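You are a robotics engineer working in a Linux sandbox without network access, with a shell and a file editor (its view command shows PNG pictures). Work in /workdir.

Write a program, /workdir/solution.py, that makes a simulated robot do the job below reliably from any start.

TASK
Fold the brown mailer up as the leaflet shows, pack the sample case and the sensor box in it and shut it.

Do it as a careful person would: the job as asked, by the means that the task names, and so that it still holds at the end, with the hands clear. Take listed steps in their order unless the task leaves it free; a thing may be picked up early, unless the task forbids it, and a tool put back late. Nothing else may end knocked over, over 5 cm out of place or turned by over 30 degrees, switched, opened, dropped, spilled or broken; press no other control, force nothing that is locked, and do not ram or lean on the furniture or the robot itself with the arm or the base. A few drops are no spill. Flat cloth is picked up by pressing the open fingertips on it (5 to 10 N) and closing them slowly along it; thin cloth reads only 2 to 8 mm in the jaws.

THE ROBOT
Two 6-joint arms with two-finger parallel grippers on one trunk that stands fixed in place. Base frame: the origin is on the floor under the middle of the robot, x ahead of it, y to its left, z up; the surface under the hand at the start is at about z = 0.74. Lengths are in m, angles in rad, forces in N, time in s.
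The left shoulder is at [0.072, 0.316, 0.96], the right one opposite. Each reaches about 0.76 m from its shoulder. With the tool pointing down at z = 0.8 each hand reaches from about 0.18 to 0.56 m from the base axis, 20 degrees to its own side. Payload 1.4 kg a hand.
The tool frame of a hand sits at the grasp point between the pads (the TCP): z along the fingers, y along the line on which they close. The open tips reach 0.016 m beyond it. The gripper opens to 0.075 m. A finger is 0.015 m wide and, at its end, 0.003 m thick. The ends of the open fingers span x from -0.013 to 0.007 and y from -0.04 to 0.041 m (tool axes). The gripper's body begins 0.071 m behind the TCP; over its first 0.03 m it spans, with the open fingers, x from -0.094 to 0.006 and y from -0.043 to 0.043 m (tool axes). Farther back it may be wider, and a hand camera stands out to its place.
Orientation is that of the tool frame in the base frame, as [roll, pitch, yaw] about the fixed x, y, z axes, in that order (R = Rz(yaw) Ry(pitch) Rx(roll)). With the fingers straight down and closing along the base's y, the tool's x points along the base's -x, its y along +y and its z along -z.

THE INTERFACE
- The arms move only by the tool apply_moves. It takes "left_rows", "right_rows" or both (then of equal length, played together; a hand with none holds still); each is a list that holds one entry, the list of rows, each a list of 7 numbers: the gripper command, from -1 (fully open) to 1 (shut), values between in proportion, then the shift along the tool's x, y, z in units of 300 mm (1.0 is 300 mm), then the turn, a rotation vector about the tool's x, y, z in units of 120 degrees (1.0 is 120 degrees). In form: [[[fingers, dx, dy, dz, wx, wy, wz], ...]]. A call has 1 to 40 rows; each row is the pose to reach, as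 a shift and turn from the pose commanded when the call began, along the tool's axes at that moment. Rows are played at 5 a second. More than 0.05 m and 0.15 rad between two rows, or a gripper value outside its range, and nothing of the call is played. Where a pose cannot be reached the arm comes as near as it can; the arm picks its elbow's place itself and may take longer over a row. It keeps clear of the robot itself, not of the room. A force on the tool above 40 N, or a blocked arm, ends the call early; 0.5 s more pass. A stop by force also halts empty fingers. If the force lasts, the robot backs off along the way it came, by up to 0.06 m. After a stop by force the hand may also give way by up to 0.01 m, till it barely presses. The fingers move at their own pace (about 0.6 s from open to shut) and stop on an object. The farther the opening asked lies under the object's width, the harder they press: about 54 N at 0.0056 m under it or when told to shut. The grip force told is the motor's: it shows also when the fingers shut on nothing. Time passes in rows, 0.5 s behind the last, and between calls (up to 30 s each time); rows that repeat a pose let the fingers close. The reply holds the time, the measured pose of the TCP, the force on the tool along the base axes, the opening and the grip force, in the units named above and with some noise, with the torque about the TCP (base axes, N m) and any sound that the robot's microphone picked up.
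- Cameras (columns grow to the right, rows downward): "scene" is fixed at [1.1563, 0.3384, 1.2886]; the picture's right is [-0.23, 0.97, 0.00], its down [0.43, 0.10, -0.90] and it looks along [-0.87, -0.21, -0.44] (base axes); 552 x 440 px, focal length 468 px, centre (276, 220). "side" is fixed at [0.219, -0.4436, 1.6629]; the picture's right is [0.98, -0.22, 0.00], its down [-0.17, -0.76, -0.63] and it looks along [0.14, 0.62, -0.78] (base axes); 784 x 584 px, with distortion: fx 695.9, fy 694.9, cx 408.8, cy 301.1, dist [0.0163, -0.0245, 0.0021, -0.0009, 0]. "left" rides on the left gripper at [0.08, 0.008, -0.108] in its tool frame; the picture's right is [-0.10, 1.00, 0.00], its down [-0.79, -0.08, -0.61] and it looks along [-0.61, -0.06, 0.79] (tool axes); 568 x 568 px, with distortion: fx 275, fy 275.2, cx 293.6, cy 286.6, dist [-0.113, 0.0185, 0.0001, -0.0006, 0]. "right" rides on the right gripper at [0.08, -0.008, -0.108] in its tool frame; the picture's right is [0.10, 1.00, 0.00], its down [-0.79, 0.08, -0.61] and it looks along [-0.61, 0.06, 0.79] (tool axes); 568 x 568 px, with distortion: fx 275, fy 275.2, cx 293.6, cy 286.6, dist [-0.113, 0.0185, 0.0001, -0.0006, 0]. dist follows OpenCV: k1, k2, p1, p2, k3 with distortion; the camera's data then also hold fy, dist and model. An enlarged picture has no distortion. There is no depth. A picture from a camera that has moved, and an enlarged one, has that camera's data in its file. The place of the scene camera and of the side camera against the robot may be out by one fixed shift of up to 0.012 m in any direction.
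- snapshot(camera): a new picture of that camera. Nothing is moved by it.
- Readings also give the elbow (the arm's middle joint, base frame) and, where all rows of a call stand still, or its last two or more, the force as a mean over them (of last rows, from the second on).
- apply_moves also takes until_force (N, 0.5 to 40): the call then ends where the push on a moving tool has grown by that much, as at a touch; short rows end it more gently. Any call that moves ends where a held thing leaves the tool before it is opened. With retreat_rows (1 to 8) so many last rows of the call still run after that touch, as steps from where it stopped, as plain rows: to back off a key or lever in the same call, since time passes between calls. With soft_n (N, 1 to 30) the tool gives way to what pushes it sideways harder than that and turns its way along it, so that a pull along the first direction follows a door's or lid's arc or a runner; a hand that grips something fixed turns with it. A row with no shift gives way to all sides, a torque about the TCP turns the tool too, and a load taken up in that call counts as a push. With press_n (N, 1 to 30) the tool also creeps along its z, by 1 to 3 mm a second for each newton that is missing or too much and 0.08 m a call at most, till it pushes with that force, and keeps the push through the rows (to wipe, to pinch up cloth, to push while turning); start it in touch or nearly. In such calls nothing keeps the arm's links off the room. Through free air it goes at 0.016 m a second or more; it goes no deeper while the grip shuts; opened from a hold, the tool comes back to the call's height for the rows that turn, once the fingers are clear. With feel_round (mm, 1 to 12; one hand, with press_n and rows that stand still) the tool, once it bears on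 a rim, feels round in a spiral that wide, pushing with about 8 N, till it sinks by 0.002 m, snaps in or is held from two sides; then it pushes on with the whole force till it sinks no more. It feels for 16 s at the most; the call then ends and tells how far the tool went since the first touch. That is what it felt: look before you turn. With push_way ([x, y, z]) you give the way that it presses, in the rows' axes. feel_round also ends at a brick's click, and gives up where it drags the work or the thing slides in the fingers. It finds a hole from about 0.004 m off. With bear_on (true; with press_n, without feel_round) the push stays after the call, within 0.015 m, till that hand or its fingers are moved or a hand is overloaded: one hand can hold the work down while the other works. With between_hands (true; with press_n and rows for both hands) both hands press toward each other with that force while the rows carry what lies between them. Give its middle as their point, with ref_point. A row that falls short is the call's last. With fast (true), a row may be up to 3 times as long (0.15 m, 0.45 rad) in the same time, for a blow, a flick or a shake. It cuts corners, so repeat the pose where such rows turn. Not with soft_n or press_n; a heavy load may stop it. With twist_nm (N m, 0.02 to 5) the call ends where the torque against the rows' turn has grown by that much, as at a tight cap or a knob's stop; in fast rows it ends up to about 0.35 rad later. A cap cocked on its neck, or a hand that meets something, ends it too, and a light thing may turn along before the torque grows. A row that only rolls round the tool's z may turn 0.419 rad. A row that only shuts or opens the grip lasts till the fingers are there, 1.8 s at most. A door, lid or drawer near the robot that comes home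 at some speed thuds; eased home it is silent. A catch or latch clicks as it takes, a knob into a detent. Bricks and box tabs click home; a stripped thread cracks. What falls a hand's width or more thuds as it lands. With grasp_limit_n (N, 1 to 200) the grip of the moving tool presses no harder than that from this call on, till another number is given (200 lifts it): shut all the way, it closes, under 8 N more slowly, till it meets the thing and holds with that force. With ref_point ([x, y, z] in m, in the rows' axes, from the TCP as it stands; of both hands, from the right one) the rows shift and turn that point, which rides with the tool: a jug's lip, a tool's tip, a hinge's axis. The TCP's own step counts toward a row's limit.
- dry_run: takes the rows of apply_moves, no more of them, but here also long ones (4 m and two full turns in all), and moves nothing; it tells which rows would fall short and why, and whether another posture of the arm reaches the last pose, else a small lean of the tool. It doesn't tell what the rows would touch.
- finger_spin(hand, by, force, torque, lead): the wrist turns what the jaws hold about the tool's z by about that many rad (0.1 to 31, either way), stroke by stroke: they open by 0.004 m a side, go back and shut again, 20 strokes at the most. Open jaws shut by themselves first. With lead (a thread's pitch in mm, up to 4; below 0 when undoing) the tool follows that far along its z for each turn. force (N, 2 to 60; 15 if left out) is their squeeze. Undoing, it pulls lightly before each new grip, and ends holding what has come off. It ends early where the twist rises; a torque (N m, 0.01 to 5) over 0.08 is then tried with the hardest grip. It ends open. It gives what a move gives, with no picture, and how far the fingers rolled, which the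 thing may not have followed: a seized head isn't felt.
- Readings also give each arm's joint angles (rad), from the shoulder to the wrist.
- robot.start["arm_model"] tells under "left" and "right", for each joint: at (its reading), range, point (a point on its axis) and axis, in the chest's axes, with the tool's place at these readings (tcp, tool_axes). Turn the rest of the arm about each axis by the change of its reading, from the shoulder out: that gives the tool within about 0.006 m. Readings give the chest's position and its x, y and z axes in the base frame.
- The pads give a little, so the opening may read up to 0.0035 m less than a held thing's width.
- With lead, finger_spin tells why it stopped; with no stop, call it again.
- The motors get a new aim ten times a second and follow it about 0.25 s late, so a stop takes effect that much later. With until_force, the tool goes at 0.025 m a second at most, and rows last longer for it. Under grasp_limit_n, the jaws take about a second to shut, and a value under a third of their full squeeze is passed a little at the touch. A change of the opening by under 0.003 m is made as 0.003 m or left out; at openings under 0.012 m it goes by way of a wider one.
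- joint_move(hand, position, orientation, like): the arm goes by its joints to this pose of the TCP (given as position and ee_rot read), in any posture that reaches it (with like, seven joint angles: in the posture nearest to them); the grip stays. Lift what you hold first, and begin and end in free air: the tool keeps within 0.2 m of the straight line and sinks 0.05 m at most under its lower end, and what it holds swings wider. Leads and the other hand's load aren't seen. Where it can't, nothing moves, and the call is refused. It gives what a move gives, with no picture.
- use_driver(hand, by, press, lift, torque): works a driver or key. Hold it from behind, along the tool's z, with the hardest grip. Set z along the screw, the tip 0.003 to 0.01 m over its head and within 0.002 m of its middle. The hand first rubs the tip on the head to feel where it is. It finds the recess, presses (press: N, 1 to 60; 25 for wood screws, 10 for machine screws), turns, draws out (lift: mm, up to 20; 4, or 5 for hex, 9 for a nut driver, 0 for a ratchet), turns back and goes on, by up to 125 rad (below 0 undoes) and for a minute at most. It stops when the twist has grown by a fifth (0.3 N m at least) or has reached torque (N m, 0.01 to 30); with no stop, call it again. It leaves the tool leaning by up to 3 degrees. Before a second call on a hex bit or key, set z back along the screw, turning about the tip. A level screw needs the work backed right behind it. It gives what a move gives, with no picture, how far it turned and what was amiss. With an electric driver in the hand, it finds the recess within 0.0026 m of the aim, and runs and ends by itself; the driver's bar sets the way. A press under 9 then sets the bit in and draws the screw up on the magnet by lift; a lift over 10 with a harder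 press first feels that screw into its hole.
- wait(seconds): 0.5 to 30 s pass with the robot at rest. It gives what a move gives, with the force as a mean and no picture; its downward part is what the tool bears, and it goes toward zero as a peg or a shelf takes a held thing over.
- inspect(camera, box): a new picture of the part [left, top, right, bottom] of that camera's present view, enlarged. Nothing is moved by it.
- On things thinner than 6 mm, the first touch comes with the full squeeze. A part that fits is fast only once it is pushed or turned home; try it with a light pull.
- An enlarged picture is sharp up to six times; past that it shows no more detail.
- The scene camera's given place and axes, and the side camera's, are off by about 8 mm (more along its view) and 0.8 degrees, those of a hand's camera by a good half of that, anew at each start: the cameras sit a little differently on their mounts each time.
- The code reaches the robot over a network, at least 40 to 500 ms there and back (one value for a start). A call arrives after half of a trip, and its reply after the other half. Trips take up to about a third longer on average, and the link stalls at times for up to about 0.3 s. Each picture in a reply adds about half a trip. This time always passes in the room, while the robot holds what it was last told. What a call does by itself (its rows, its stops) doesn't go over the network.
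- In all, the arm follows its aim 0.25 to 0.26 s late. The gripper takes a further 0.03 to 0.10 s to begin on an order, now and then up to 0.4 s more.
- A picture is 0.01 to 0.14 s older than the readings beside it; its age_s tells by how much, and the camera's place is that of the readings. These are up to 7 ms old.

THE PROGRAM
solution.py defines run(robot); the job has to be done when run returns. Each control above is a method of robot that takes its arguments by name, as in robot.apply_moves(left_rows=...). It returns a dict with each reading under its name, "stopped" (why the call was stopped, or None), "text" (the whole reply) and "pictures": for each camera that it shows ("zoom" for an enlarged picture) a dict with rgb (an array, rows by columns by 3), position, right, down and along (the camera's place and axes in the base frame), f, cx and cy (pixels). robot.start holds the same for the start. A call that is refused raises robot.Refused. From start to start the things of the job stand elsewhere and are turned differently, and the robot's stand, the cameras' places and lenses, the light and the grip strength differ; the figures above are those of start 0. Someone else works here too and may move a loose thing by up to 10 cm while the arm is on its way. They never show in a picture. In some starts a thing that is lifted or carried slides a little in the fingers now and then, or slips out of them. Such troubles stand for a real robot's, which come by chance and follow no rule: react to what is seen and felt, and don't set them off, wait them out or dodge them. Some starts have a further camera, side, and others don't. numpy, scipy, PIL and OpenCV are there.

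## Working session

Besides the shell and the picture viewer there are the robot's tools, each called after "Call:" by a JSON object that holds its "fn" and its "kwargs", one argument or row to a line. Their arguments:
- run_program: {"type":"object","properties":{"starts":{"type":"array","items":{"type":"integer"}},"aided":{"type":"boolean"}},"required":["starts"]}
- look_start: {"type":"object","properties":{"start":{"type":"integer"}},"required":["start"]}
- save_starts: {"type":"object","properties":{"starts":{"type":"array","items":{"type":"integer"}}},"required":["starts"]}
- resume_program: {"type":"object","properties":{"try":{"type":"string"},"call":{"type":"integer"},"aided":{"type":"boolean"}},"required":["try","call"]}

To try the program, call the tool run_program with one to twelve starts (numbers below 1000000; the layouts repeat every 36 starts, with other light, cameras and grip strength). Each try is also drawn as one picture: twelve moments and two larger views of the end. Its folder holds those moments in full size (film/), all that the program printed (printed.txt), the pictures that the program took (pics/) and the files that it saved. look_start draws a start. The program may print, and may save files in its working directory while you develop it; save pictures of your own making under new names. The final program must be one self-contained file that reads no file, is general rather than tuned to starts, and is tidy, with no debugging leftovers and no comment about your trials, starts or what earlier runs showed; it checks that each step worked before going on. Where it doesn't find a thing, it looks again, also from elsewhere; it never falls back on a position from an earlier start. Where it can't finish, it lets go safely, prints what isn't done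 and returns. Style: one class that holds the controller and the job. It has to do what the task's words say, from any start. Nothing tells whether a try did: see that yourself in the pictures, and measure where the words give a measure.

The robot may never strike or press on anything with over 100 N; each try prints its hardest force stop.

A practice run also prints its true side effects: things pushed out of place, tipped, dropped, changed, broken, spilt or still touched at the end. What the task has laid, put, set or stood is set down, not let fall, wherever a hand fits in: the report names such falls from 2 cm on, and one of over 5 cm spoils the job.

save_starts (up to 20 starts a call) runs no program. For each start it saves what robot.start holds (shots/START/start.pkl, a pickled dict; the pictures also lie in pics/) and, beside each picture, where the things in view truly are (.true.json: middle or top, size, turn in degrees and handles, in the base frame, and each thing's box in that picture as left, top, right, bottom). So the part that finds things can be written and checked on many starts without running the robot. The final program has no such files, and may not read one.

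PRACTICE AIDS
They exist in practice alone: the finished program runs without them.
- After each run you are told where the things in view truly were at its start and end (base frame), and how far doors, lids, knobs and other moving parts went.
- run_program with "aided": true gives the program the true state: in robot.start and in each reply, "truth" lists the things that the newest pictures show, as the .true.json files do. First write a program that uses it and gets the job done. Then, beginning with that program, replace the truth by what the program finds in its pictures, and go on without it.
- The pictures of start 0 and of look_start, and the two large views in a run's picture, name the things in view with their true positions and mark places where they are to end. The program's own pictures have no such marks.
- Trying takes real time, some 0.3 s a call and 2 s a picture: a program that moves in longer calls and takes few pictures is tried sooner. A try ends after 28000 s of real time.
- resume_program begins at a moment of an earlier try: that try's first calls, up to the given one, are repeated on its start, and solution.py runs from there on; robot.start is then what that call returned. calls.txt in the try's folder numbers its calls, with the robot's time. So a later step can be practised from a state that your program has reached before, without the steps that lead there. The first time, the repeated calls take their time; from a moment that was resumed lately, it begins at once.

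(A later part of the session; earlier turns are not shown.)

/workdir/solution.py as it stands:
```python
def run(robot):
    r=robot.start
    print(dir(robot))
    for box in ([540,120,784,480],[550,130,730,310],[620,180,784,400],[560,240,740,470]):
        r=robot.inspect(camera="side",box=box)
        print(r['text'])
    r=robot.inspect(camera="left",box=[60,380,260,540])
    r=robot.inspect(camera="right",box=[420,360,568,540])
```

View /workdir/tmp/side0.png

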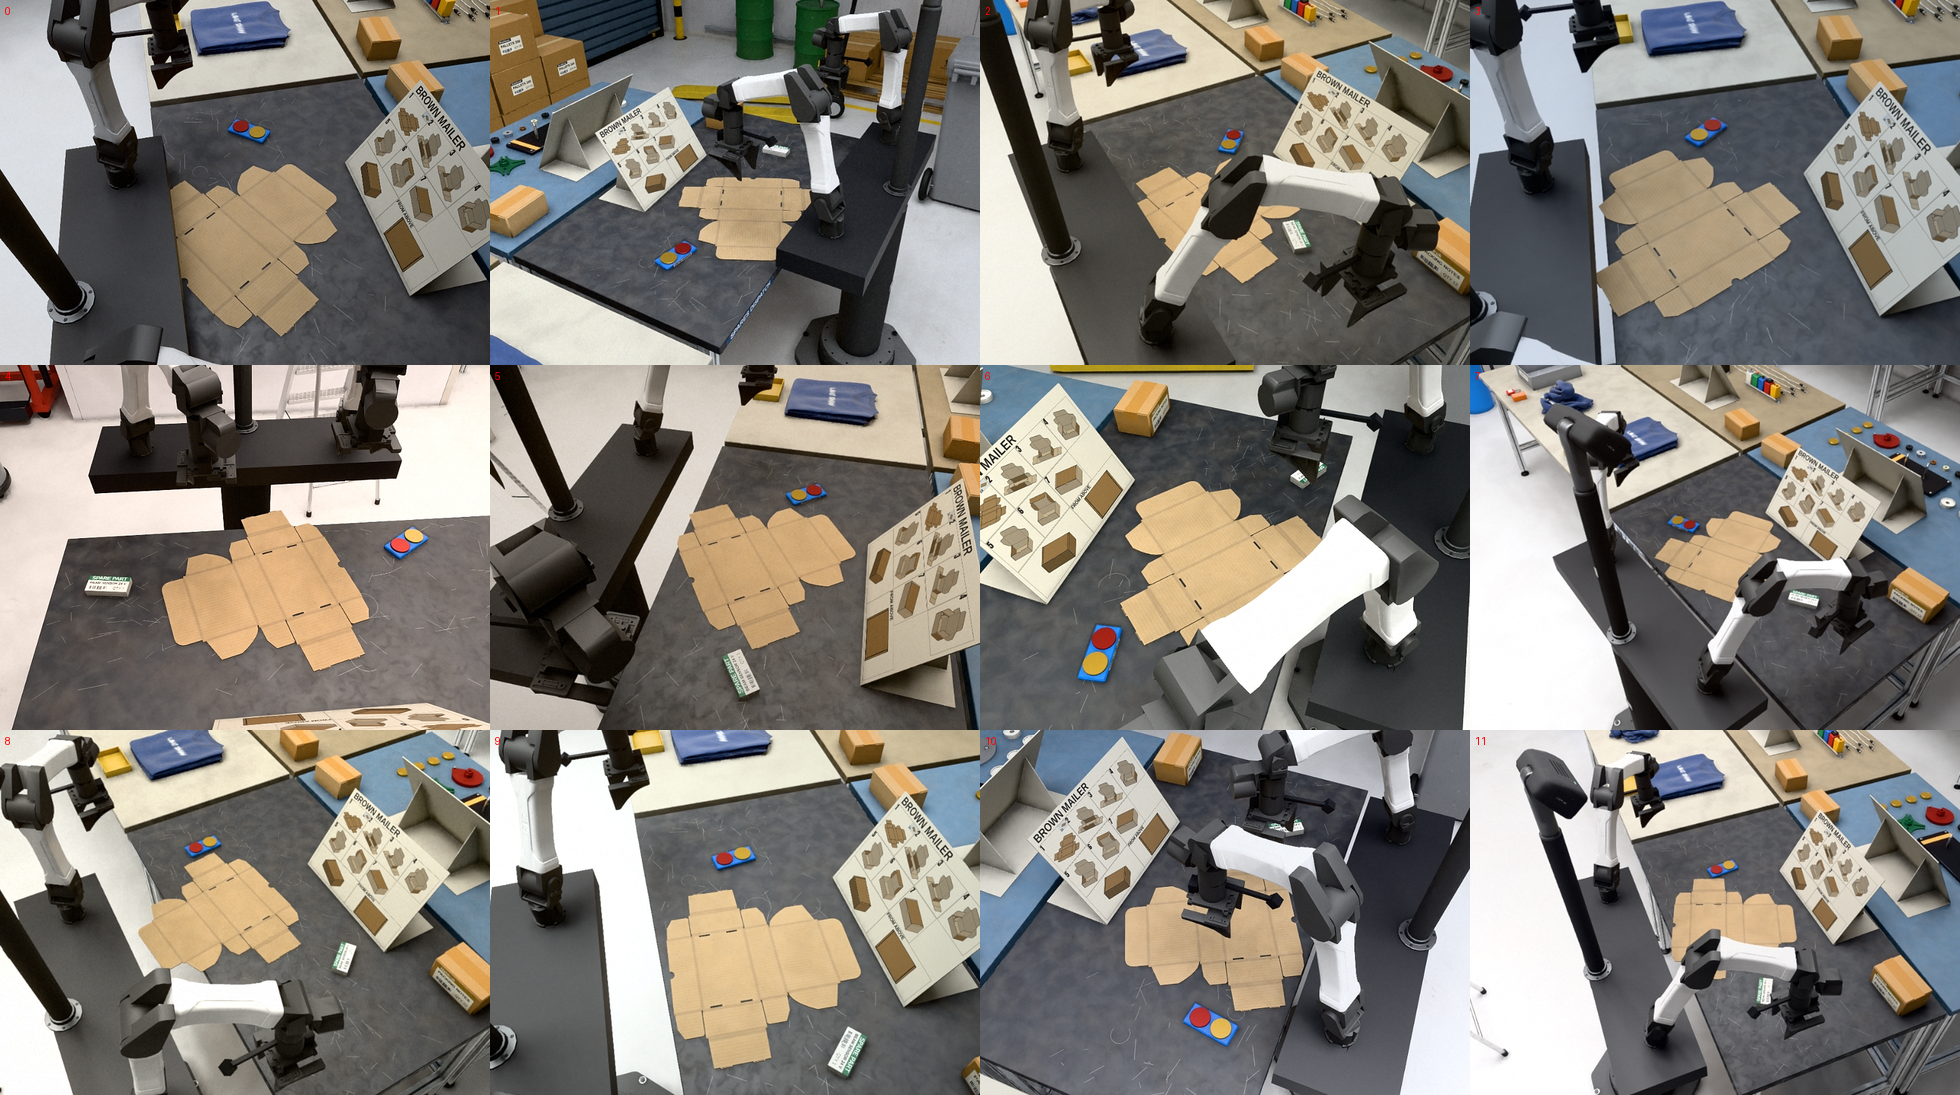

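Call:
{"fn": "run_program", "kwargs": {
  "starts": [0],
  "aided": true
}}

```text
start 0: the program ran to its end; ended at 1 s after 6 calls; force stops 0; side effects: none; picture: runs/003_start0/film.png
truly, at the start (base frame, m): brown mailer middle [0.276, 0.125, 0.741], turned -59.0 degrees; sample case middle [0.415, 0.515, 0.749], turned 140.0 degrees; brown mailer inside top [0.279, 0.127, 0.743], turned -59.0 degrees; sensor box middle [0.397, -0.258, 0.75], turned -43.0 degrees; brown mailer left inner wall middle [0.166, 0.307, 0.741], turned to 0.0 degrees (shut 90.0, open 0.0); brown mailer left wall top middle [0.184, 0.276, 0.741], turned to 0.0 degrees (shut 90.0, open 0.0); brown mailer left back ear middle [0.29, 0.291, 0.741], turned to 0.0 degrees (shut 90.0, open 0.0); brown mailer left lid wing middle [0.383, 0.331, 0.741], turned to 0.0 degrees (shut 90.0, open 0.0); brown mailer left outer wall middle [0.203, 0.246, 0.741], turned to 0.0 degrees (shut 90.0, open 0.0); brown mailer right inner wall middle [0.385, -0.057, 0.741], turned to 0.0 degrees (shut 90.0, open 0.0); brown mailer right front ear middle [0.262, -0.041, 0.741], turned to -0.0 degrees (shut 90.0, open 0.0); brown mailer left front ear middle [0.122, 0.19, 0.741], turned to -0.0 degrees (shut 90.0, open 0.0); brown mailer right wall top middle [0.367, -0.027, 0.741], turned to 0.0 degrees (shut 90.0, open 0.0); brown mailer right outer wall middle [0.349, 0.004, 0.741], turned to 0.0 degrees (shut 90.0, open 0.0)
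truly, at the end (base frame, m): brown mailer middle [0.276, 0.125, 0.741], turned -59.0 degrees; sample case middle [0.415, 0.515, 0.749], turned 140.0 degrees; brown mailer inside top [0.279, 0.127, 0.743], turned -59.0 degrees; sensor box middle [0.397, -0.258, 0.75], turned -43.0 degrees; brown mailer left inner wall middle [0.166, 0.307, 0.741], turned to 0.0 degrees (shut 90.0, open 0.0); brown mailer left wall top middle [0.184, 0.276, 0.741], turned to 0.0 degrees (shut 90.0, open 0.0); brown mailer left back ear middle [0.29, 0.291, 0.741], turned to 0.0 degrees (shut 90.0, open 0.0); brown mailer left lid wing middle [0.383, 0.331, 0.741], turned to 0.0 degrees (shut 90.0, open 0.0); brown mailer left outer wall middle [0.203, 0.246, 0.741], turned to 0.0 degrees (shut 90.0, open 0.0); brown mailer right inner wall middle [0.385, -0.057, 0.741], turned to 0.0 degrees (shut 90.0, open 0.0); brown mailer right front ear middle [0.262, -0.041, 0.741], turned to -0.0 degrees (shut 90.0, open 0.0); brown mailer left front ear middle [0.122, 0.19, 0.741], turned to -0.0 degrees (shut 90.0, open 0.0); brown mailer right wall top middle [0.367, -0.027, 0.741], turned to 0.0 degrees (shut 90.0, open 0.0); brown mailer right outer wall middle [0.349, 0.004, 0.741], turned to 0.0 degrees (shut 90.0, open 0.0)
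truly, parts that move: brown mailer left inner wall turns from 90 (shut) to 0 (open) degrees: 0 at the start, 0 to 0 on the way, 0 at the end; brown mailer left wall top turns from 90 (shut) to 0 (open) degrees: 0 at the start, 0 to 0 on the way, 0 at the end; brown mailer left back ear turns from 90 (shut) to 0 (open) degrees: 0 at the start, 0 to 0 on the way, 0 at the end; brown mailer left lid wing turns from 90 (shut) to 0 (open) degrees: 0 at the start, 0 to 0 on the way, 0 at the end; brown mailer left outer wall turns from 90 (shut) to 0 (open) degrees: 0 at the start, 0 to 0 on the way, 0 at the end; brown mailer right inner wall turns from 90 (shut) to 0 (open) degrees: 0 at the start, 0 to 0 on the way, 0 at the end; brown mailer right front ear turns from 90 (shut) to 0 (open) degrees: -0 at the start, -0 to -0 on the way, -0 at the end; brown mailer left front ear turns from 90 (shut) to 0 (open) degrees: -0 at the start, -0 to -0 on the way, -0 at the end
['Refused', '__class__', '__delattr__', '__dict__', '__dir__', '__doc__', '__eq__', '__firstlineno__', '__format__', '__ge__', '__getattr__', '__getattribute__', '__getstate__', '__gt__', '__hash__', '__init__', '__init_subclass__', '__le__', '__lt__', '__module__', '__ne__', '__new__', '__reduce__', '__reduce_ex__', '__repr__', '__setattr__', '__sizeof__', '__static_attributes__', '__str__', '__subclasshook__', '__weakref__', '_answer', '_n', 'start']
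1.62 times; it has an f, cx and cy of its own
3.24 times; it has an f, cx and cy of its own
2.65 times; it has an f, cx and cy of its own
2.54 times; it has an f, cx and cy of its own
```

```bash
cd /workdir; ls -R runs/003_start0 | head -50; cat runs/003_start0/calls.txt
```

```text
runs/003_start0:
calls.txt
film
film.png
pics
printed.txt
solution.py

runs/003_start0/film:
00_0s.png
01_0s.png
02_0s.png
03_0s.png
04_0s.png
05_0s.png
06_1s.png
07_1s.png
08_1s.png
09_1s.png
10_1s.png
11_1s.png

runs/003_start0/pics:
000_left.json
000_left.png
000_right.json
000_right.png
000_scene.json
000_scene.png
000_side.json
000_side.png
001_zoom.json
001_zoom.png
002_zoom.json
002_zoom.png
003_zoom.json
003_zoom.png
004_zoom.json
004_zoom.png
005_zoom.json
005_zoom.png
006_zoom.json
006_zoom.png
1 0.1 s inspect
2 0.3 s inspect
3 0.4 s inspect
4 0.6 s inspect
5 0.7 s inspect
6 0.9 s inspect
```

View /workdir/runs/003_start0/film.png

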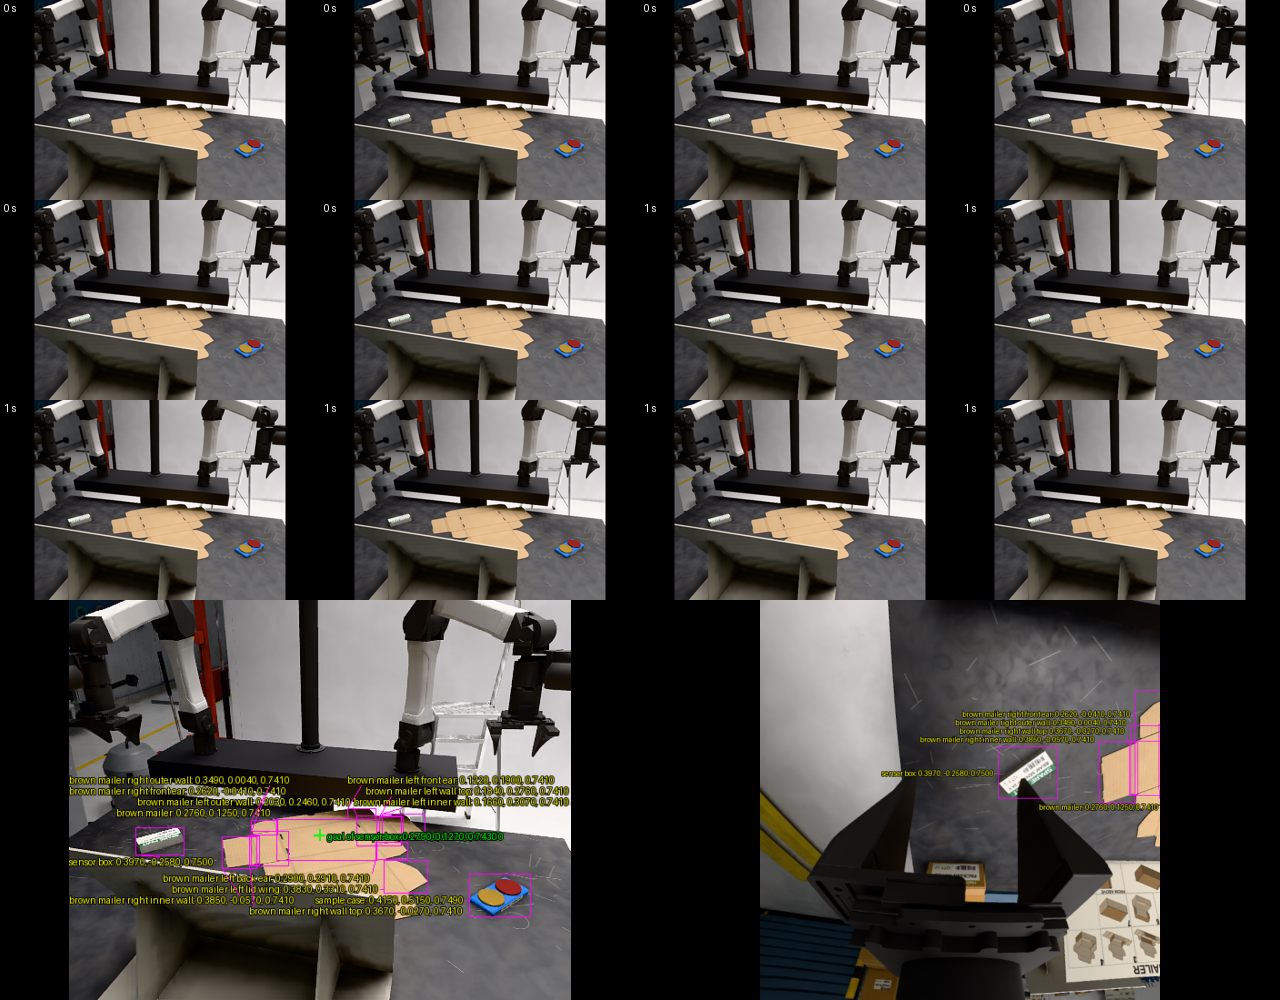

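```bash
cd /workdir; python3 -c "
from PIL import Image
ims=[Image.open(f'runs/003_start0/pics/00{i}_zoom.png') for i in range(1,7)]
print([i.size for i in ims])
W=Image.new('RGB',(2000,1300))
x=0
for i,im in enumerate(ims[:3]):
    W.paste(im,(x,0)); x+=im.size[0]
x=0
for i,im in enumerate(ims[3:]):
    W.paste(im.rotate(180) if i>0 else im,(x,620)); x+=im.size[0]
W.save('tmp/a.png')
"
```

```text
[(784, 585), (784, 585), (784, 585), (784, 585), (568, 568), (568, 568)]
```

View /workdir/tmp/a.png

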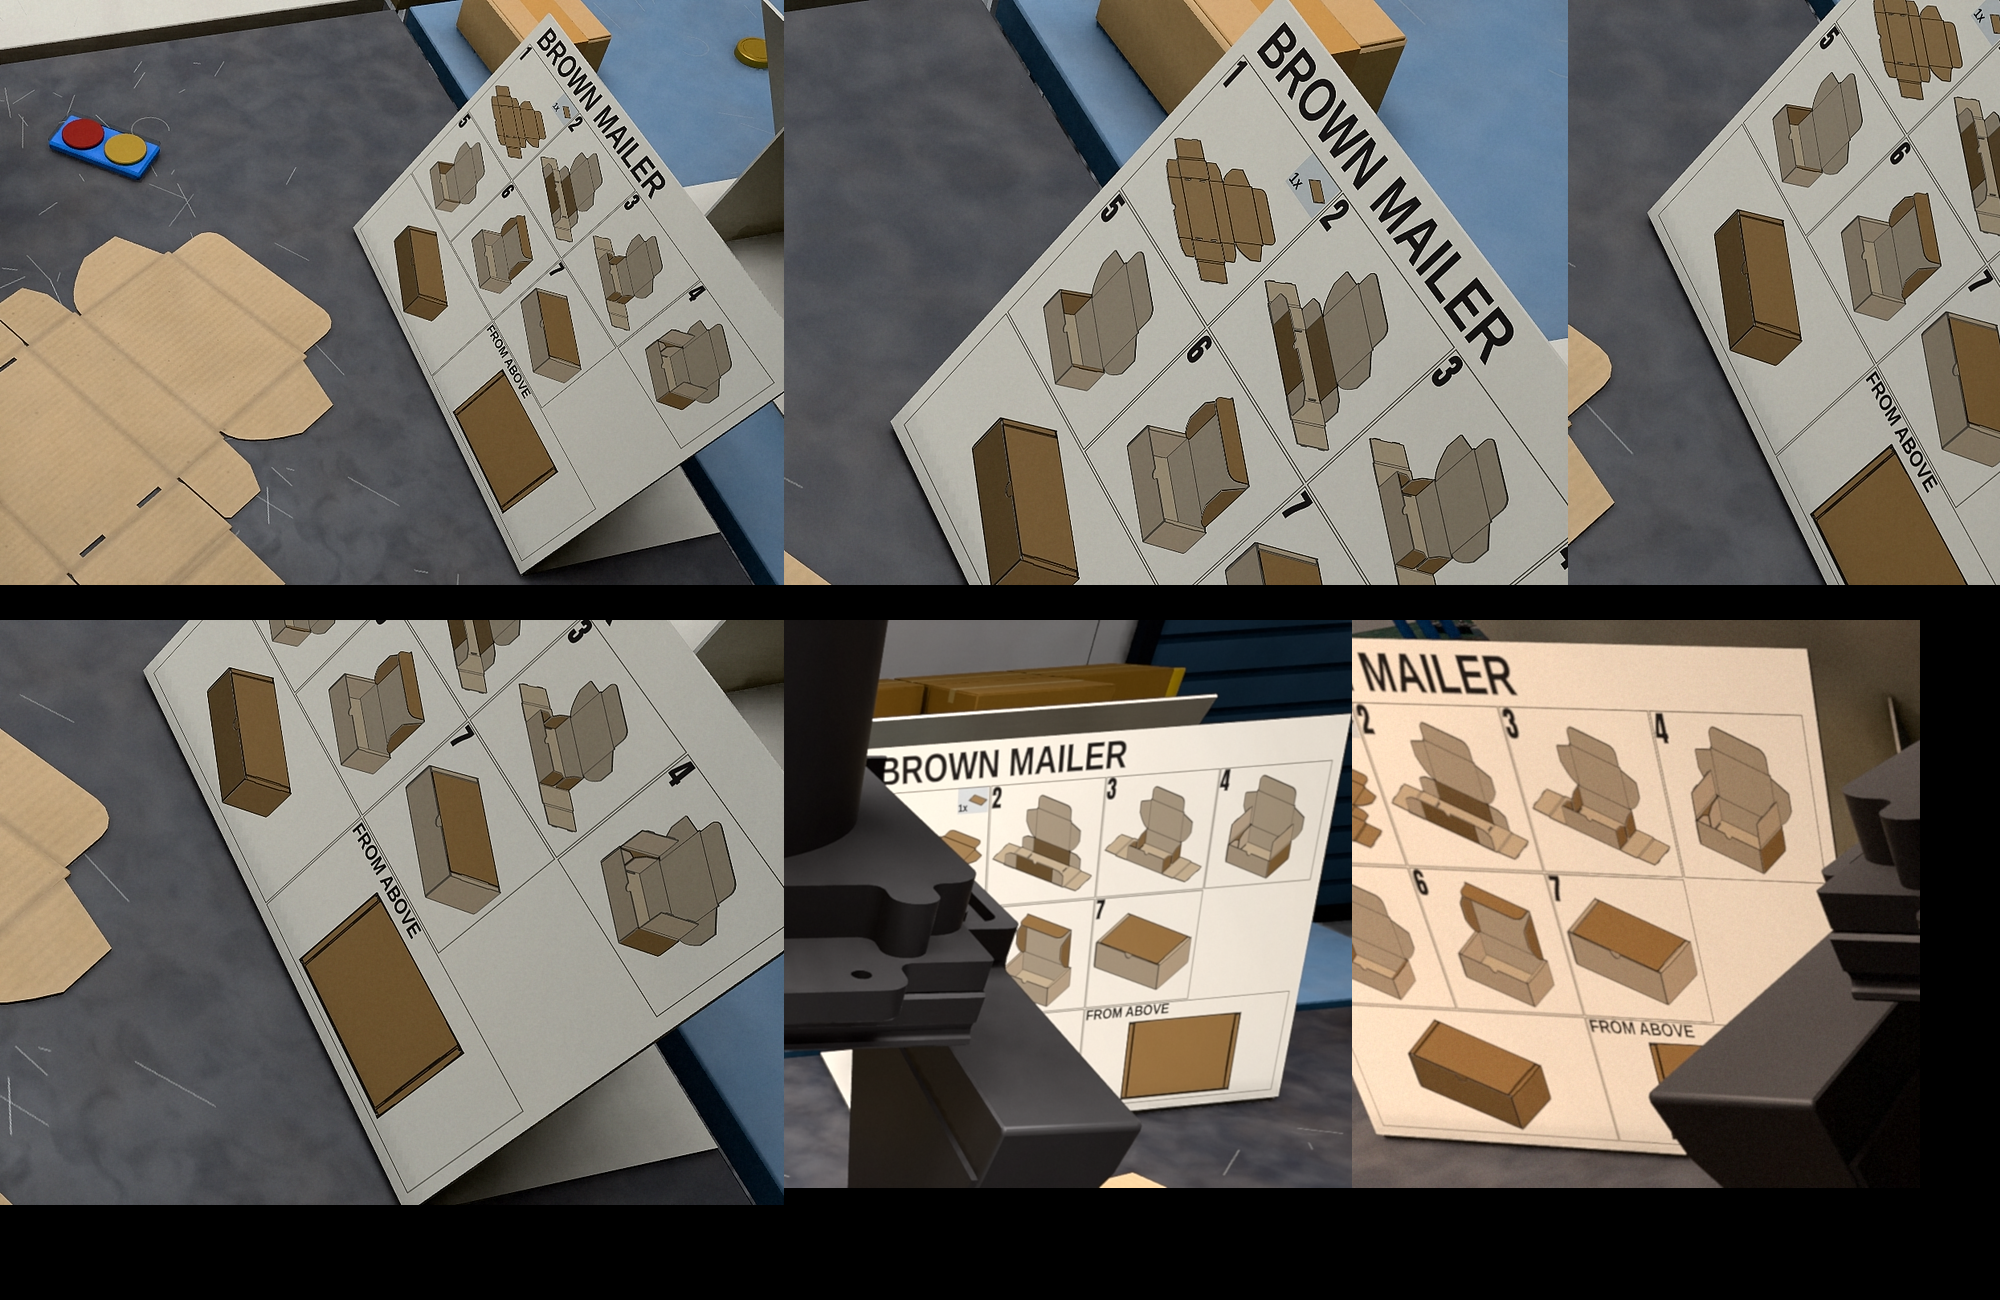

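```bash
cd /workdir; which gcc g++ cc clang make ffmpeg; python3 --version; python3 -c "import matplotlib" ; python3 -c "import numba"; cat > tmp/geo.py <<'E'
import json,glob,numpy as np,collections
A=collections.defaultdict(list)
for s in range(36):
    T={}
    for f in glob.glob(f'shots/{s}/pics/*.true.json'):
        for t in json.load(open(f))['things']: T[t['name']]=t
    m=T['brown mailer']; c=np.array(m['centre']); a=np.radians(m['yaw'])
    # refine yaw from pivots
    if 'brown mailer left inner wall' in T and 'brown mailer right inner wall' in T:
        d=np.array(T['brown mailer right inner wall']['handles'][0])-np.array(T['brown mailer left inner wall']['handles'][0]); a=np.arctan2(d[1],d[0])
    R=np.array([[np.cos(a),-np.sin(a),0],[np.sin(a),np.cos(a),0],[0,0,1]])
    for n,t in T.items():
        if 'pivot' in t:
            A[n].append(np.r_[(np.array(t['pivot'])-c)@R,(np.array(t['centre'])-c)@R,(np.array(t.get('handles',[t['centre']])[0])-c)@R,np.array(t['axis'])@R,t['shut_open'],t['now']])
np.set_printoptions(precision=4,suppress=True,linewidth=200)
for n,v in sorted(A.items()):
    v=np.array(v); print(n[13:].ljust(18),len(v),v.mean(0),v.std(0)[:9].max().round(4))
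E
python3 tmp/geo.py
```

```text
Python 3.13.15
back wall          23 [-0.      0.0666  0.     -0.0001  0.0992  0.     -0.0001  0.0992  0.      1.0001  0.0013  0.     90.      0.      0.    ] 0.0005
front wall         22 [-0.     -0.0665  0.      0.     -0.0988  0.      0.     -0.0988  0.     -1.0003 -0.0012  0.     90.      0.      0.    ] 0.0005
left back ear      27 [-0.105   0.0997  0.     -0.135   0.0977  0.     -0.1595  0.0937  0.     -0.0011  1.      0.     90.      0.      0.    ] 0.0008
left front ear     26 [-0.105  -0.0997  0.     -0.135  -0.0977  0.     -0.1595 -0.0936  0.     -0.0002  1.0004  0.     90.      0.      0.    ] 0.0006
left inner wall    28 [-0.1801  0.0001  0.     -0.2123  0.0001  0.     -0.2365  0.0001  0.      0.      1.      0.     90.      0.      0.    ] 0.0007
left lid wing      16 [-0.0971  0.1949  0.     -0.1214  0.1979  0.     -0.1452  0.2118  0.     -0.0017  1.0006  0.     90.      0.      0.    ] 0.0008
left outer wall    28 [-0.1084 -0.      0.     -0.141   0.      0.     -0.141   0.      0.     -0.0007  0.9998  0.     90.      0.      0.    ] 0.0006
left wall top      28 [-0.1733 -0.0001  0.     -0.1769 -0.0001  0.     -0.1769 -0.0001  0.     -0.0003  0.9999  0.     90.      0.      0.    ] 0.0008
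lid                14 [-0.0003  0.1314  0.     -0.0004  0.1966  0.     -0.0004  0.1966  0.      0.9998  0.0021  0.     90.      0.      0.    ] 0.0005
right back ear     20 [ 0.1046  0.0999  0.      0.1348  0.098   0.      0.1593  0.094   0.      0.0007 -1.      0.     90.      0.      0.    ] 0.0005
right front ear    26 [ 0.105  -0.0996  0.      0.1349 -0.0977  0.      0.1595 -0.0937  0.      0.0001 -1.0006  0.     90.      0.      0.    ] 0.0005
right inner wall   29 [ 0.18    0.0001  0.      0.2121 -0.      0.      0.2363  0.0001  0.      0.     -1.0004  0.     90.      0.      0.    ] 0.0005
right lid wing     15 [ 0.0965  0.1949  0.      0.121   0.1981  0.      0.1444  0.2123  0.      0.0015 -0.9995  0.     90.      0.      0.    ] 0.0007
right outer wall   25 [ 0.1083  0.      0.      0.141   0.      0.      0.141   0.      0.      0.0007 -1.0006  0.     90.      0.      0.    ] 0.0005
right wall top     28 [ 0.1731 -0.      0.      0.1768  0.0001  0.      0.1768  0.0001  0.      0.0005 -1.0005  0.     90.      0.      0.    ] 0.0005
tuck flap          10 [-0.0008  0.2613  0.     -0.0007  0.2904  0.     -0.0009  0.3114  0.      0.9992  0.0028  0.     90.      0.      0.    ] 0.0012which: no gcc in (/usr/local/sbin:/usr/local/bin:/usr/sbin:/usr/bin:/sbin:/bin)
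which: no g++ in (/usr/local/sbin:/usr/local/bin:/usr/sbin:/usr/bin:/sbin:/bin)
which: no cc in (/usr/local/sbin:/usr/local/bin:/usr/sbin:/usr/bin:/sbin:/bin)
which: no clang in (/usr/local/sbin:/usr/local/bin:/usr/sbin:/usr/bin:/sbin:/bin)
which: no make in (/usr/local/sbin:/usr/local/bin:/usr/sbin:/usr/bin:/sbin:/bin)
which: no ffmpeg in (/usr/local/sbin:/usr/local/bin:/usr/sbin:/usr/bin:/sbin:/bin)
Traceback (most recent call last):
  File "<string>", line 1, in <module>
    import matplotlib
ModuleNotFoundError: No module named 'matplotlib'
Traceback (most recent call last):
  File "<string>", line 1, in <module>
    import numba
ModuleNotFoundError: No module named 'numba'
```

View /workdir/tmp/side2.png

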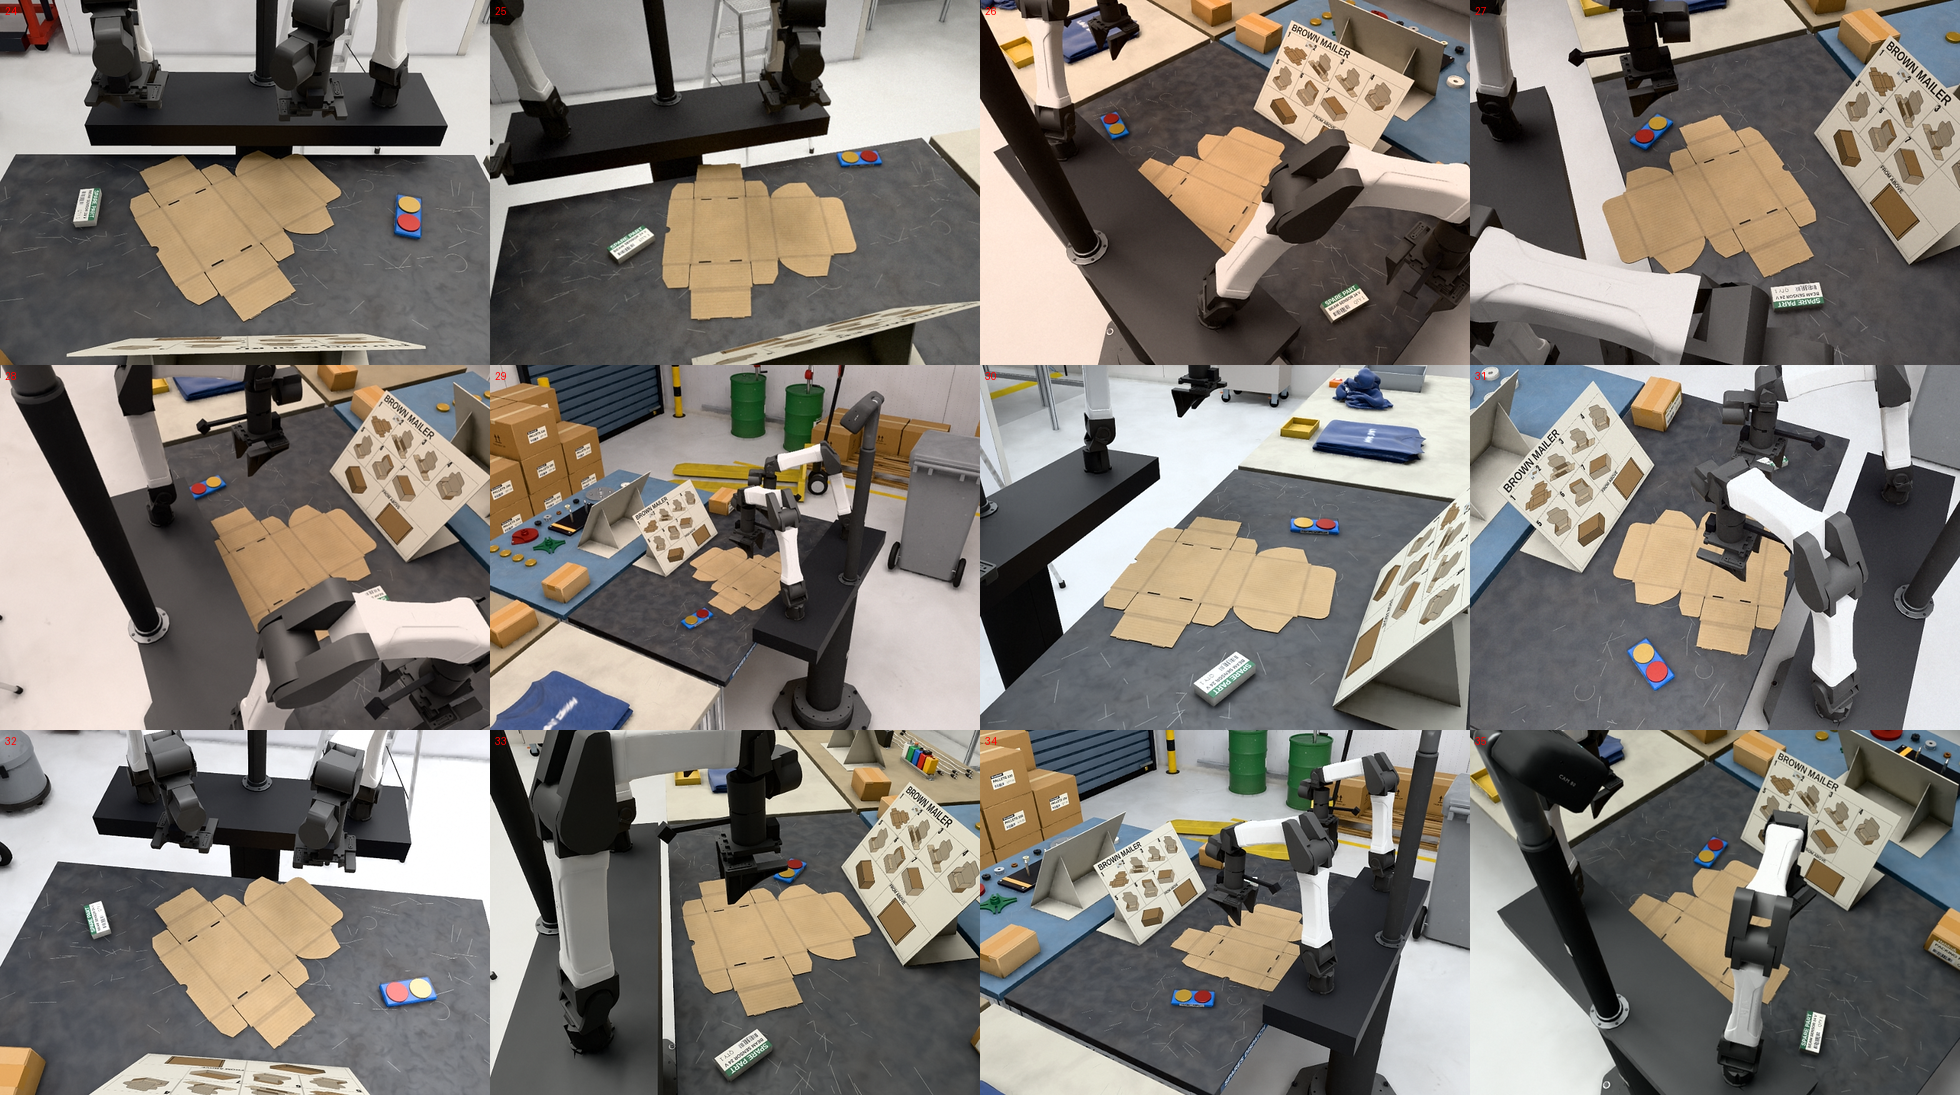

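```bash
cd /workdir; mkdir -p dev; cat > dev/lib0.py <<'E'
import numpy as np, cv2, time, pickle, os
from scipy.spatial.transform import Rotation as Rot
np.set_printoptions(precision=4,suppress=True,linewidth=200)
def unit(v):
    v=np.asarray(v,float); return v/np.linalg.norm(v)
def rv(v): return Rot.from_rotvec(v).as_matrix()
def Rz(a): return rv([0,0,a])
def frame(z,x):
    z=unit(z); x=np.asarray(x,float); x=unit(x-z*(x@z)); return np.column_stack([x,np.cross(z,x),z])
DOWN=frame([0,0,-1],[-1,0,0])
class Bot:
    def __init__(s,robot):
        s.robot=robot; s.r=robot.start
        s.cmd={h:s.read(h) for h in('left','right')}
        s.grip={h:1-2*s.r[h+'_finger_gap']/0.075 for h in('left','right')}
    def read(s,h):
        return np.array(s.r[h+'_position']),Rot.from_euler('xyz',s.r[h+'_ee_rot']).as_matrix()
    def play(s,paths,**kw):
        n=max(len(p) for p in paths.values())
        for i in range(0,n,40):
            args={}
            last={}
            for h,P in paths.items():
                P=(P+[P[-1]]*(n-len(P)))[i:i+40]
                p0,R0=s.cmd[h]
                args[h+'_rows']=[[[float(np.clip(g,-1,1))]+list(map(float,R0.T@(p-p0)/0.3))+list(map(float,Rot.from_matrix(R0.T@R).as_rotvec()/np.radians(120))) for p,R,g in P]]
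                last[h]=P[-1]
            t=time.time()
            s.r=s.robot.apply_moves(**args,**kw)
            s.dt=time.time()-t
            for h,(p,R,g) in last.items(): s.cmd[h]=(p,R); s.grip[h]=g
            if s.r['stopped']: print('STOP',s.r['text']); break
        return s.r
    def path(s,h,way,step=0.03,turn=0.12,hold=1):
        p,R=s.cmd[h]; g=s.grip[h]; out=[]
        for w in way:
            p1=np.asarray(w[0],float) if w[0] is not None else p; R1=w[1] if len(w)>1 and w[1] is not None else R; g=w[2] if len(w)>2 else g
            d=Rot.from_matrix(R.T@R1).as_rotvec()
            n=max(1,int(np.ceil(max(np.linalg.norm(p1-p)/step,np.linalg.norm(d)/turn))))
            for k in range(1,n+1): out.append((p+(p1-p)*k/n,R@rv(d*k/n),g))
            p,R=p1,R1
        return out+[out[-1]]*hold
    def go(s,step=0.03,turn=0.12,hold=1,kw={},**ways):
        return s.play({h:s.path(h,w,step,turn,hold) for h,w in ways.items()},**kw)
    def show(s,h,tag=''):
        p,R=s.read(h); pc,Rc=s.cmd[h]
        print(tag,h,'t',s.r['clock'],'p',p,'err',((p-pc)*1000).round(1),'rot',np.degrees(Rot.from_matrix(R@Rc.T).as_rotvec()).round(1),'F',s.r[h+'_force'],'gap',s.r[h+'_finger_gap'],'q',s.r[h+'_joint angles'],'dt %.1f'%s.dt)
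E
cat > dev/e1.py <<'E'
def run(robot):
    print(os.getcwd(),os.listdir('.'),os.path.exists('/workdir/dev'))
    b=Bot(robot)
    for box in ([250,240,630,560],[250,240,440,400],[250,400,440,560],[420,260,610,400],[420,360,610,500]):
        robot.inspect(camera='side',box=box)
    r=b.go(left=[([0.40,0.13,0.98],DOWN)])
    print(r.keys(),r['text'],r['pictures'].keys(),r.get('truth'))
    b.show('left')
    t=time.time(); r=robot.snapshot(camera='left'); print(time.time()-t, r.keys(), r['text'])
    b.go(left=[([0.40,0.13,0.98],DOWN,1)],hold=4); b.show('left')
    robot.snapshot(camera='left')
    b.go(left=[([0.42,0.13,0.85],DOWN,1)]); b.show('left')
    robot.snapshot(camera='left')
    robot.inspect(camera='side',box=[250,130,480,400])
    robot.inspect(camera='scene',box=[200,100,400,300])
    b.go(right=[([0.42,-0.12,0.87],frame([0,0.8,-0.3],[0,0,1]) if 0 else Rz(np.pi/2)@rv([0,-0.6,0])@DOWN)]); b.show('right')
    robot.snapshot(camera='right')
    robot.inspect(camera='right',box=[150,200,450,500])
    for z in (0.80,0.77,0.765,0.76,0.755,0.75,0.745,0.74,0.735,0.73):
        b.go(left=[([0.42,0.13,z],DOWN,1)],step=0.01); b.show('left')
    robot.snapshot(camera='left')
    b.go(left=[([0.42,0.13,0.85],DOWN,1)]); b.show('left')
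E
cat dev/lib0.py dev/e1.py > solution.py
```

```text
(no output)
```

Call:
{"fn": "run_program", "kwargs": {
  "starts": [9],
  "aided": true
}}

```text
start 9: the program ran to its end; ended at 28 s after 28 calls; force stops 0; side effects: none; picture: runs/004_start9/film.png
truly, at the start (base frame, m): brown mailer middle [0.429, 0.132, 0.741], turned -94.0 degrees; sample case middle [0.54, 0.487, 0.749], turned -173.0 degrees; brown mailer inside top [0.433, 0.132, 0.743], turned -94.0 degrees; sensor box middle [0.63, -0.147, 0.75], turned -137.0 degrees; brown mailer left inner wall middle [0.444, 0.344, 0.741], turned to 0.0 degrees (shut 90.0, open 0.0); brown mailer left front ear middle [0.341, 0.274, 0.741], turned to -0.0 degrees (shut 90.0, open 0.0); brown mailer left wall top middle [0.441, 0.309, 0.741], turned to 0.0 degrees (shut 90.0, open 0.0); brown mailer right inner wall middle [0.414, -0.079, 0.741], turned to 0.0 degrees (shut 90.0, open 0.0); brown mailer left outer wall middle [0.439, 0.273, 0.741], turned to 0.0 degrees (shut 90.0, open 0.0); brown mailer right wall top middle [0.417, -0.044, 0.741], turned to 0.0 degrees (shut 90.0, open 0.0)
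truly, at the end (base frame, m): brown mailer middle [0.429, 0.132, 0.741], turned -94.0 degrees; sample case middle [0.54, 0.487, 0.749], turned -173.0 degrees; brown mailer inside top [0.433, 0.132, 0.743], turned -94.0 degrees; sensor box middle [0.63, -0.147, 0.75], turned -137.0 degrees; brown mailer front wall middle [0.33, 0.139, 0.742], turned to 0.0 degrees (shut 90.0, open 0.0); brown mailer right inner wall middle [0.414, -0.079, 0.742], turned to -0.0 degrees (shut 90.0, open 0.0); brown mailer back wall middle [0.528, 0.125, 0.741], turned to 0.0 degrees (shut 90.0, open 0.0); brown mailer right wall top middle [0.417, -0.044, 0.742], turned to -0.0 degrees (shut 90.0, open 0.0); brown mailer right outer wall middle [0.419, -0.008, 0.742], turned to 0.0 degrees (shut 90.0, open 0.0); brown mailer left outer wall middle [0.439, 0.273, 0.742], turned to 0.0 degrees (shut 90.0, open 0.0); brown mailer right front ear middle [0.322, 0.005, 0.742], turned to 0.0 degrees (shut 90.0, open 0.0); brown mailer left front ear middle [0.341, 0.274, 0.742], turned to 0.0 degrees (shut 90.0, open 0.0); brown mailer right back ear middle [0.517, -0.009, 0.742], turned to 0.0 degrees (shut 90.0, open 0.0); brown mailer left back ear middle [0.536, 0.26, 0.742], turned to 0.0 degrees (shut 90.0, open 0.0); brown mailer left wall top middle [0.441, 0.309, 0.742], turned to -0.0 degrees (shut 90.0, open 0.0); brown mailer lid middle [0.625, 0.119, 0.741], turned to 0.0 degrees (shut 90.0, open 0.0)
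truly, parts that move: brown mailer left inner wall turns from 90 (shut) to 0 (open) degrees: 0 at the start, 0 to 0 on the way, 0 at the end; brown mailer left front ear turns from 90 (shut) to 0 (open) degrees: -0 at the start, -0 to -0 on the way, 0 at the end; brown mailer left wall top turns from 90 (shut) to 0 (open) degrees: 0 at the start, 0 to 0 on the way, -0 at the end; brown mailer right inner wall turns from 90 (shut) to 0 (open) degrees: 0 at the start, 0 to 0 on the way, -0 at the end; brown mailer left outer wall turns from 90 (shut) to 0 (open) degrees: 0 at the start, 0 to 0 on the way, 0 at the end; brown mailer right wall top turns from 90 (shut) to 0 (open) degrees: 0 at the start, 0 to 0 on the way, -0 at the end; brown mailer front wall turns from 90 (shut) to 0 (open) degrees: 0 at the start, 0 to 0 on the way, 0 at the end; brown mailer back wall turns from 90 (shut) to 0 (open) degrees: -0 at the start, -0 to -0 on the way, 0 at the end
 rot [-0.8 -0.5 -0.6] F [-9.3, 4.2, -4.5] gap 0.0749 q [0.415, 0.593, 0.0, 1.044, 1.491, 1.562, 0.405] dt 3.0
1.7252016067504883 dict_keys(['stopped', 'text', 'taken', 'truth', 'pictures']) taken
 left t 7.6 p [0.3979 0.1304 0.9822] err [-2.1  0.4  2.2] rot [-0.7 -0.2 -0.3] F [-6.2, 3.0, -3.0] gap 0.0 q [0.415, 0.593, 0.0, 1.042, 1.497, 1.562, 0.41] dt 1.6
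 left t 9.7 p [0.4205 0.125  0.8592] err [ 0.5 -5.   9.2] rot [-0.8 -0.6  0.2] F [1.1, -1.4, 2.8] gap 0.0 q [0.405, 0.71, 0.0, 1.34, 1.075, 1.562, 0.408] dt 1.6
 right t 14.0 p [ 0.4149 -0.1271  0.8699] err [-5.1 -7.1 -0.1] rot [-1.1  1.  -1.5] F [-7.2, -3.0, -0.6] gap 0.0749 q [0.321, 0.417, 0.0, 1.784, 0.737, 1.023, -1.161] dt 3.1
 left t 16.5 p [0.4232 0.1249 0.8112] err [ 3.2 -5.1 11.2] rot [-1.  -1.   0.2] F [1.2, -1.8, 3.1] gap 0.0 q [0.403, 0.773, 0.0, 1.431, 0.915, 1.562, 0.407] dt 1.3
 left t 18.1 p [0.4234 0.1246 0.7803] err [ 3.4 -5.4 10.3] rot [-1.  -1.   0.2] F [0.3, -0.6, 2.0] gap 0.0 q [0.403, 0.829, 0.0, 1.464, 0.826, 1.562, 0.407] dt 1.2
 left t 19.2 p [0.4242 0.1244 0.7747] err [ 4.2 -5.6  9.7] rot [-1.  -1.1  0.2] F [-0.4, -1.3, 2.7] gap 0.0 q [0.403, 0.841, 0.0, 1.468, 0.808, 1.562, 0.407] dt 0.8
 left t 20.2 p [0.4237 0.1244 0.7699] err [ 3.7 -5.6  9.9] rot [-1.  -1.1  0.2] F [-0.4, -0.8, 1.8] gap 0.0 q [0.403, 0.848, 0.0, 1.473, 0.796, 1.562, 0.407] dt 1.1
 left t 21.3 p [0.4246 0.1241 0.765 ] err [ 4.6 -5.9 10. ] rot [-1.  -1.1  0.2] F [-0.1, -0.8, 3.8] gap 0.0 q [0.403, 0.86, 0.0, 1.473, 0.782, 1.562, 0.407] dt 0.8
 left t 22.3 p [0.4245 0.1245 0.7605] err [ 4.5 -5.5 10.5] rot [-1.  -1.2  0.2] F [0.1, -1.5, 3.0] gap 0.0 q [0.403, 0.867, 0.0, 1.478, 0.77, 1.562, 0.407] dt 0.7
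 left t 23.4 p [0.4245 0.1244 0.7583] err [ 4.5 -5.6 13.3] rot [-1.  -1.1  0.2] F [-1.1, 0.4, 5.2] gap 0.0 q [0.403, 0.874, 0.0, 1.478, 0.764, 1.562, 0.407] dt 1.5
 left t 24.4 p [0.4245 0.1243 0.7581] err [ 4.5 -5.7 18.1] rot [-1.  -1.1  0.2] F [-1.1, -0.6, 7.5] gap 0.0 q [0.403, 0.874, 0.0, 1.478, 0.763, 1.562, 0.407] dt 2.7
 left t 25.4 p [0.4245 0.1243 0.7578] err [ 4.5 -5.7 22.8] rot [-1.  -1.1  0.2] F [-2.8, -0.1, 9.9] gap 0.0 q [0.403, 0.874, 0.0, 1.478, 0.763, 1.562, 0.407] dt 3.0
 left t 26.5 p [0.4244 0.1243 0.7576] err [ 4.4 -5.7 27.6] rot [-1.  -1.1  0.2] F [-3.8, 0.9, 11.1] gap 0.0 q [0.403, 0.876, 0.0, 1.478, 0.763, 1.562, 0.407] dt 2.7
 left t 28.4 p [0.4169 0.1287 0.8408] err [-3.1 -1.3 -9.2] rot [-0.1  1.1  0.2] F [-2.3, 0.6, -1.9] gap 0.0 q [0.4, 0.744, 0.0, 1.365, 1.049, 1.56, 0.403] dt 3.0
```

```bash
cd /workdir; ls runs runs/*start9/ runs/*start9/pics
```

```text
runs:
003_start0
004_start9

runs/004_start9/:
calls.txt
film
film.png
pics
printed.txt
solution.py

runs/004_start9/pics:
000_left.json
000_left.png
000_right.json
000_right.png
000_scene.json
000_scene.png
000_side.json
000_side.png
001_zoom.json
001_zoom.png
002_zoom.json
002_zoom.png
003_zoom.json
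003_zoom.png
004_zoom.json
004_zoom.png
005_zoom.json
005_zoom.png
008_left.json
008_left.png
010_left.json
010_left.png
012_left.json
012_left.png
013_zoom.json
013_zoom.png
014_zoom.json
014_zoom.png
017_right.json
017_right.png
018_zoom.json
018_zoom.png
031_left.json
031_left.png
```

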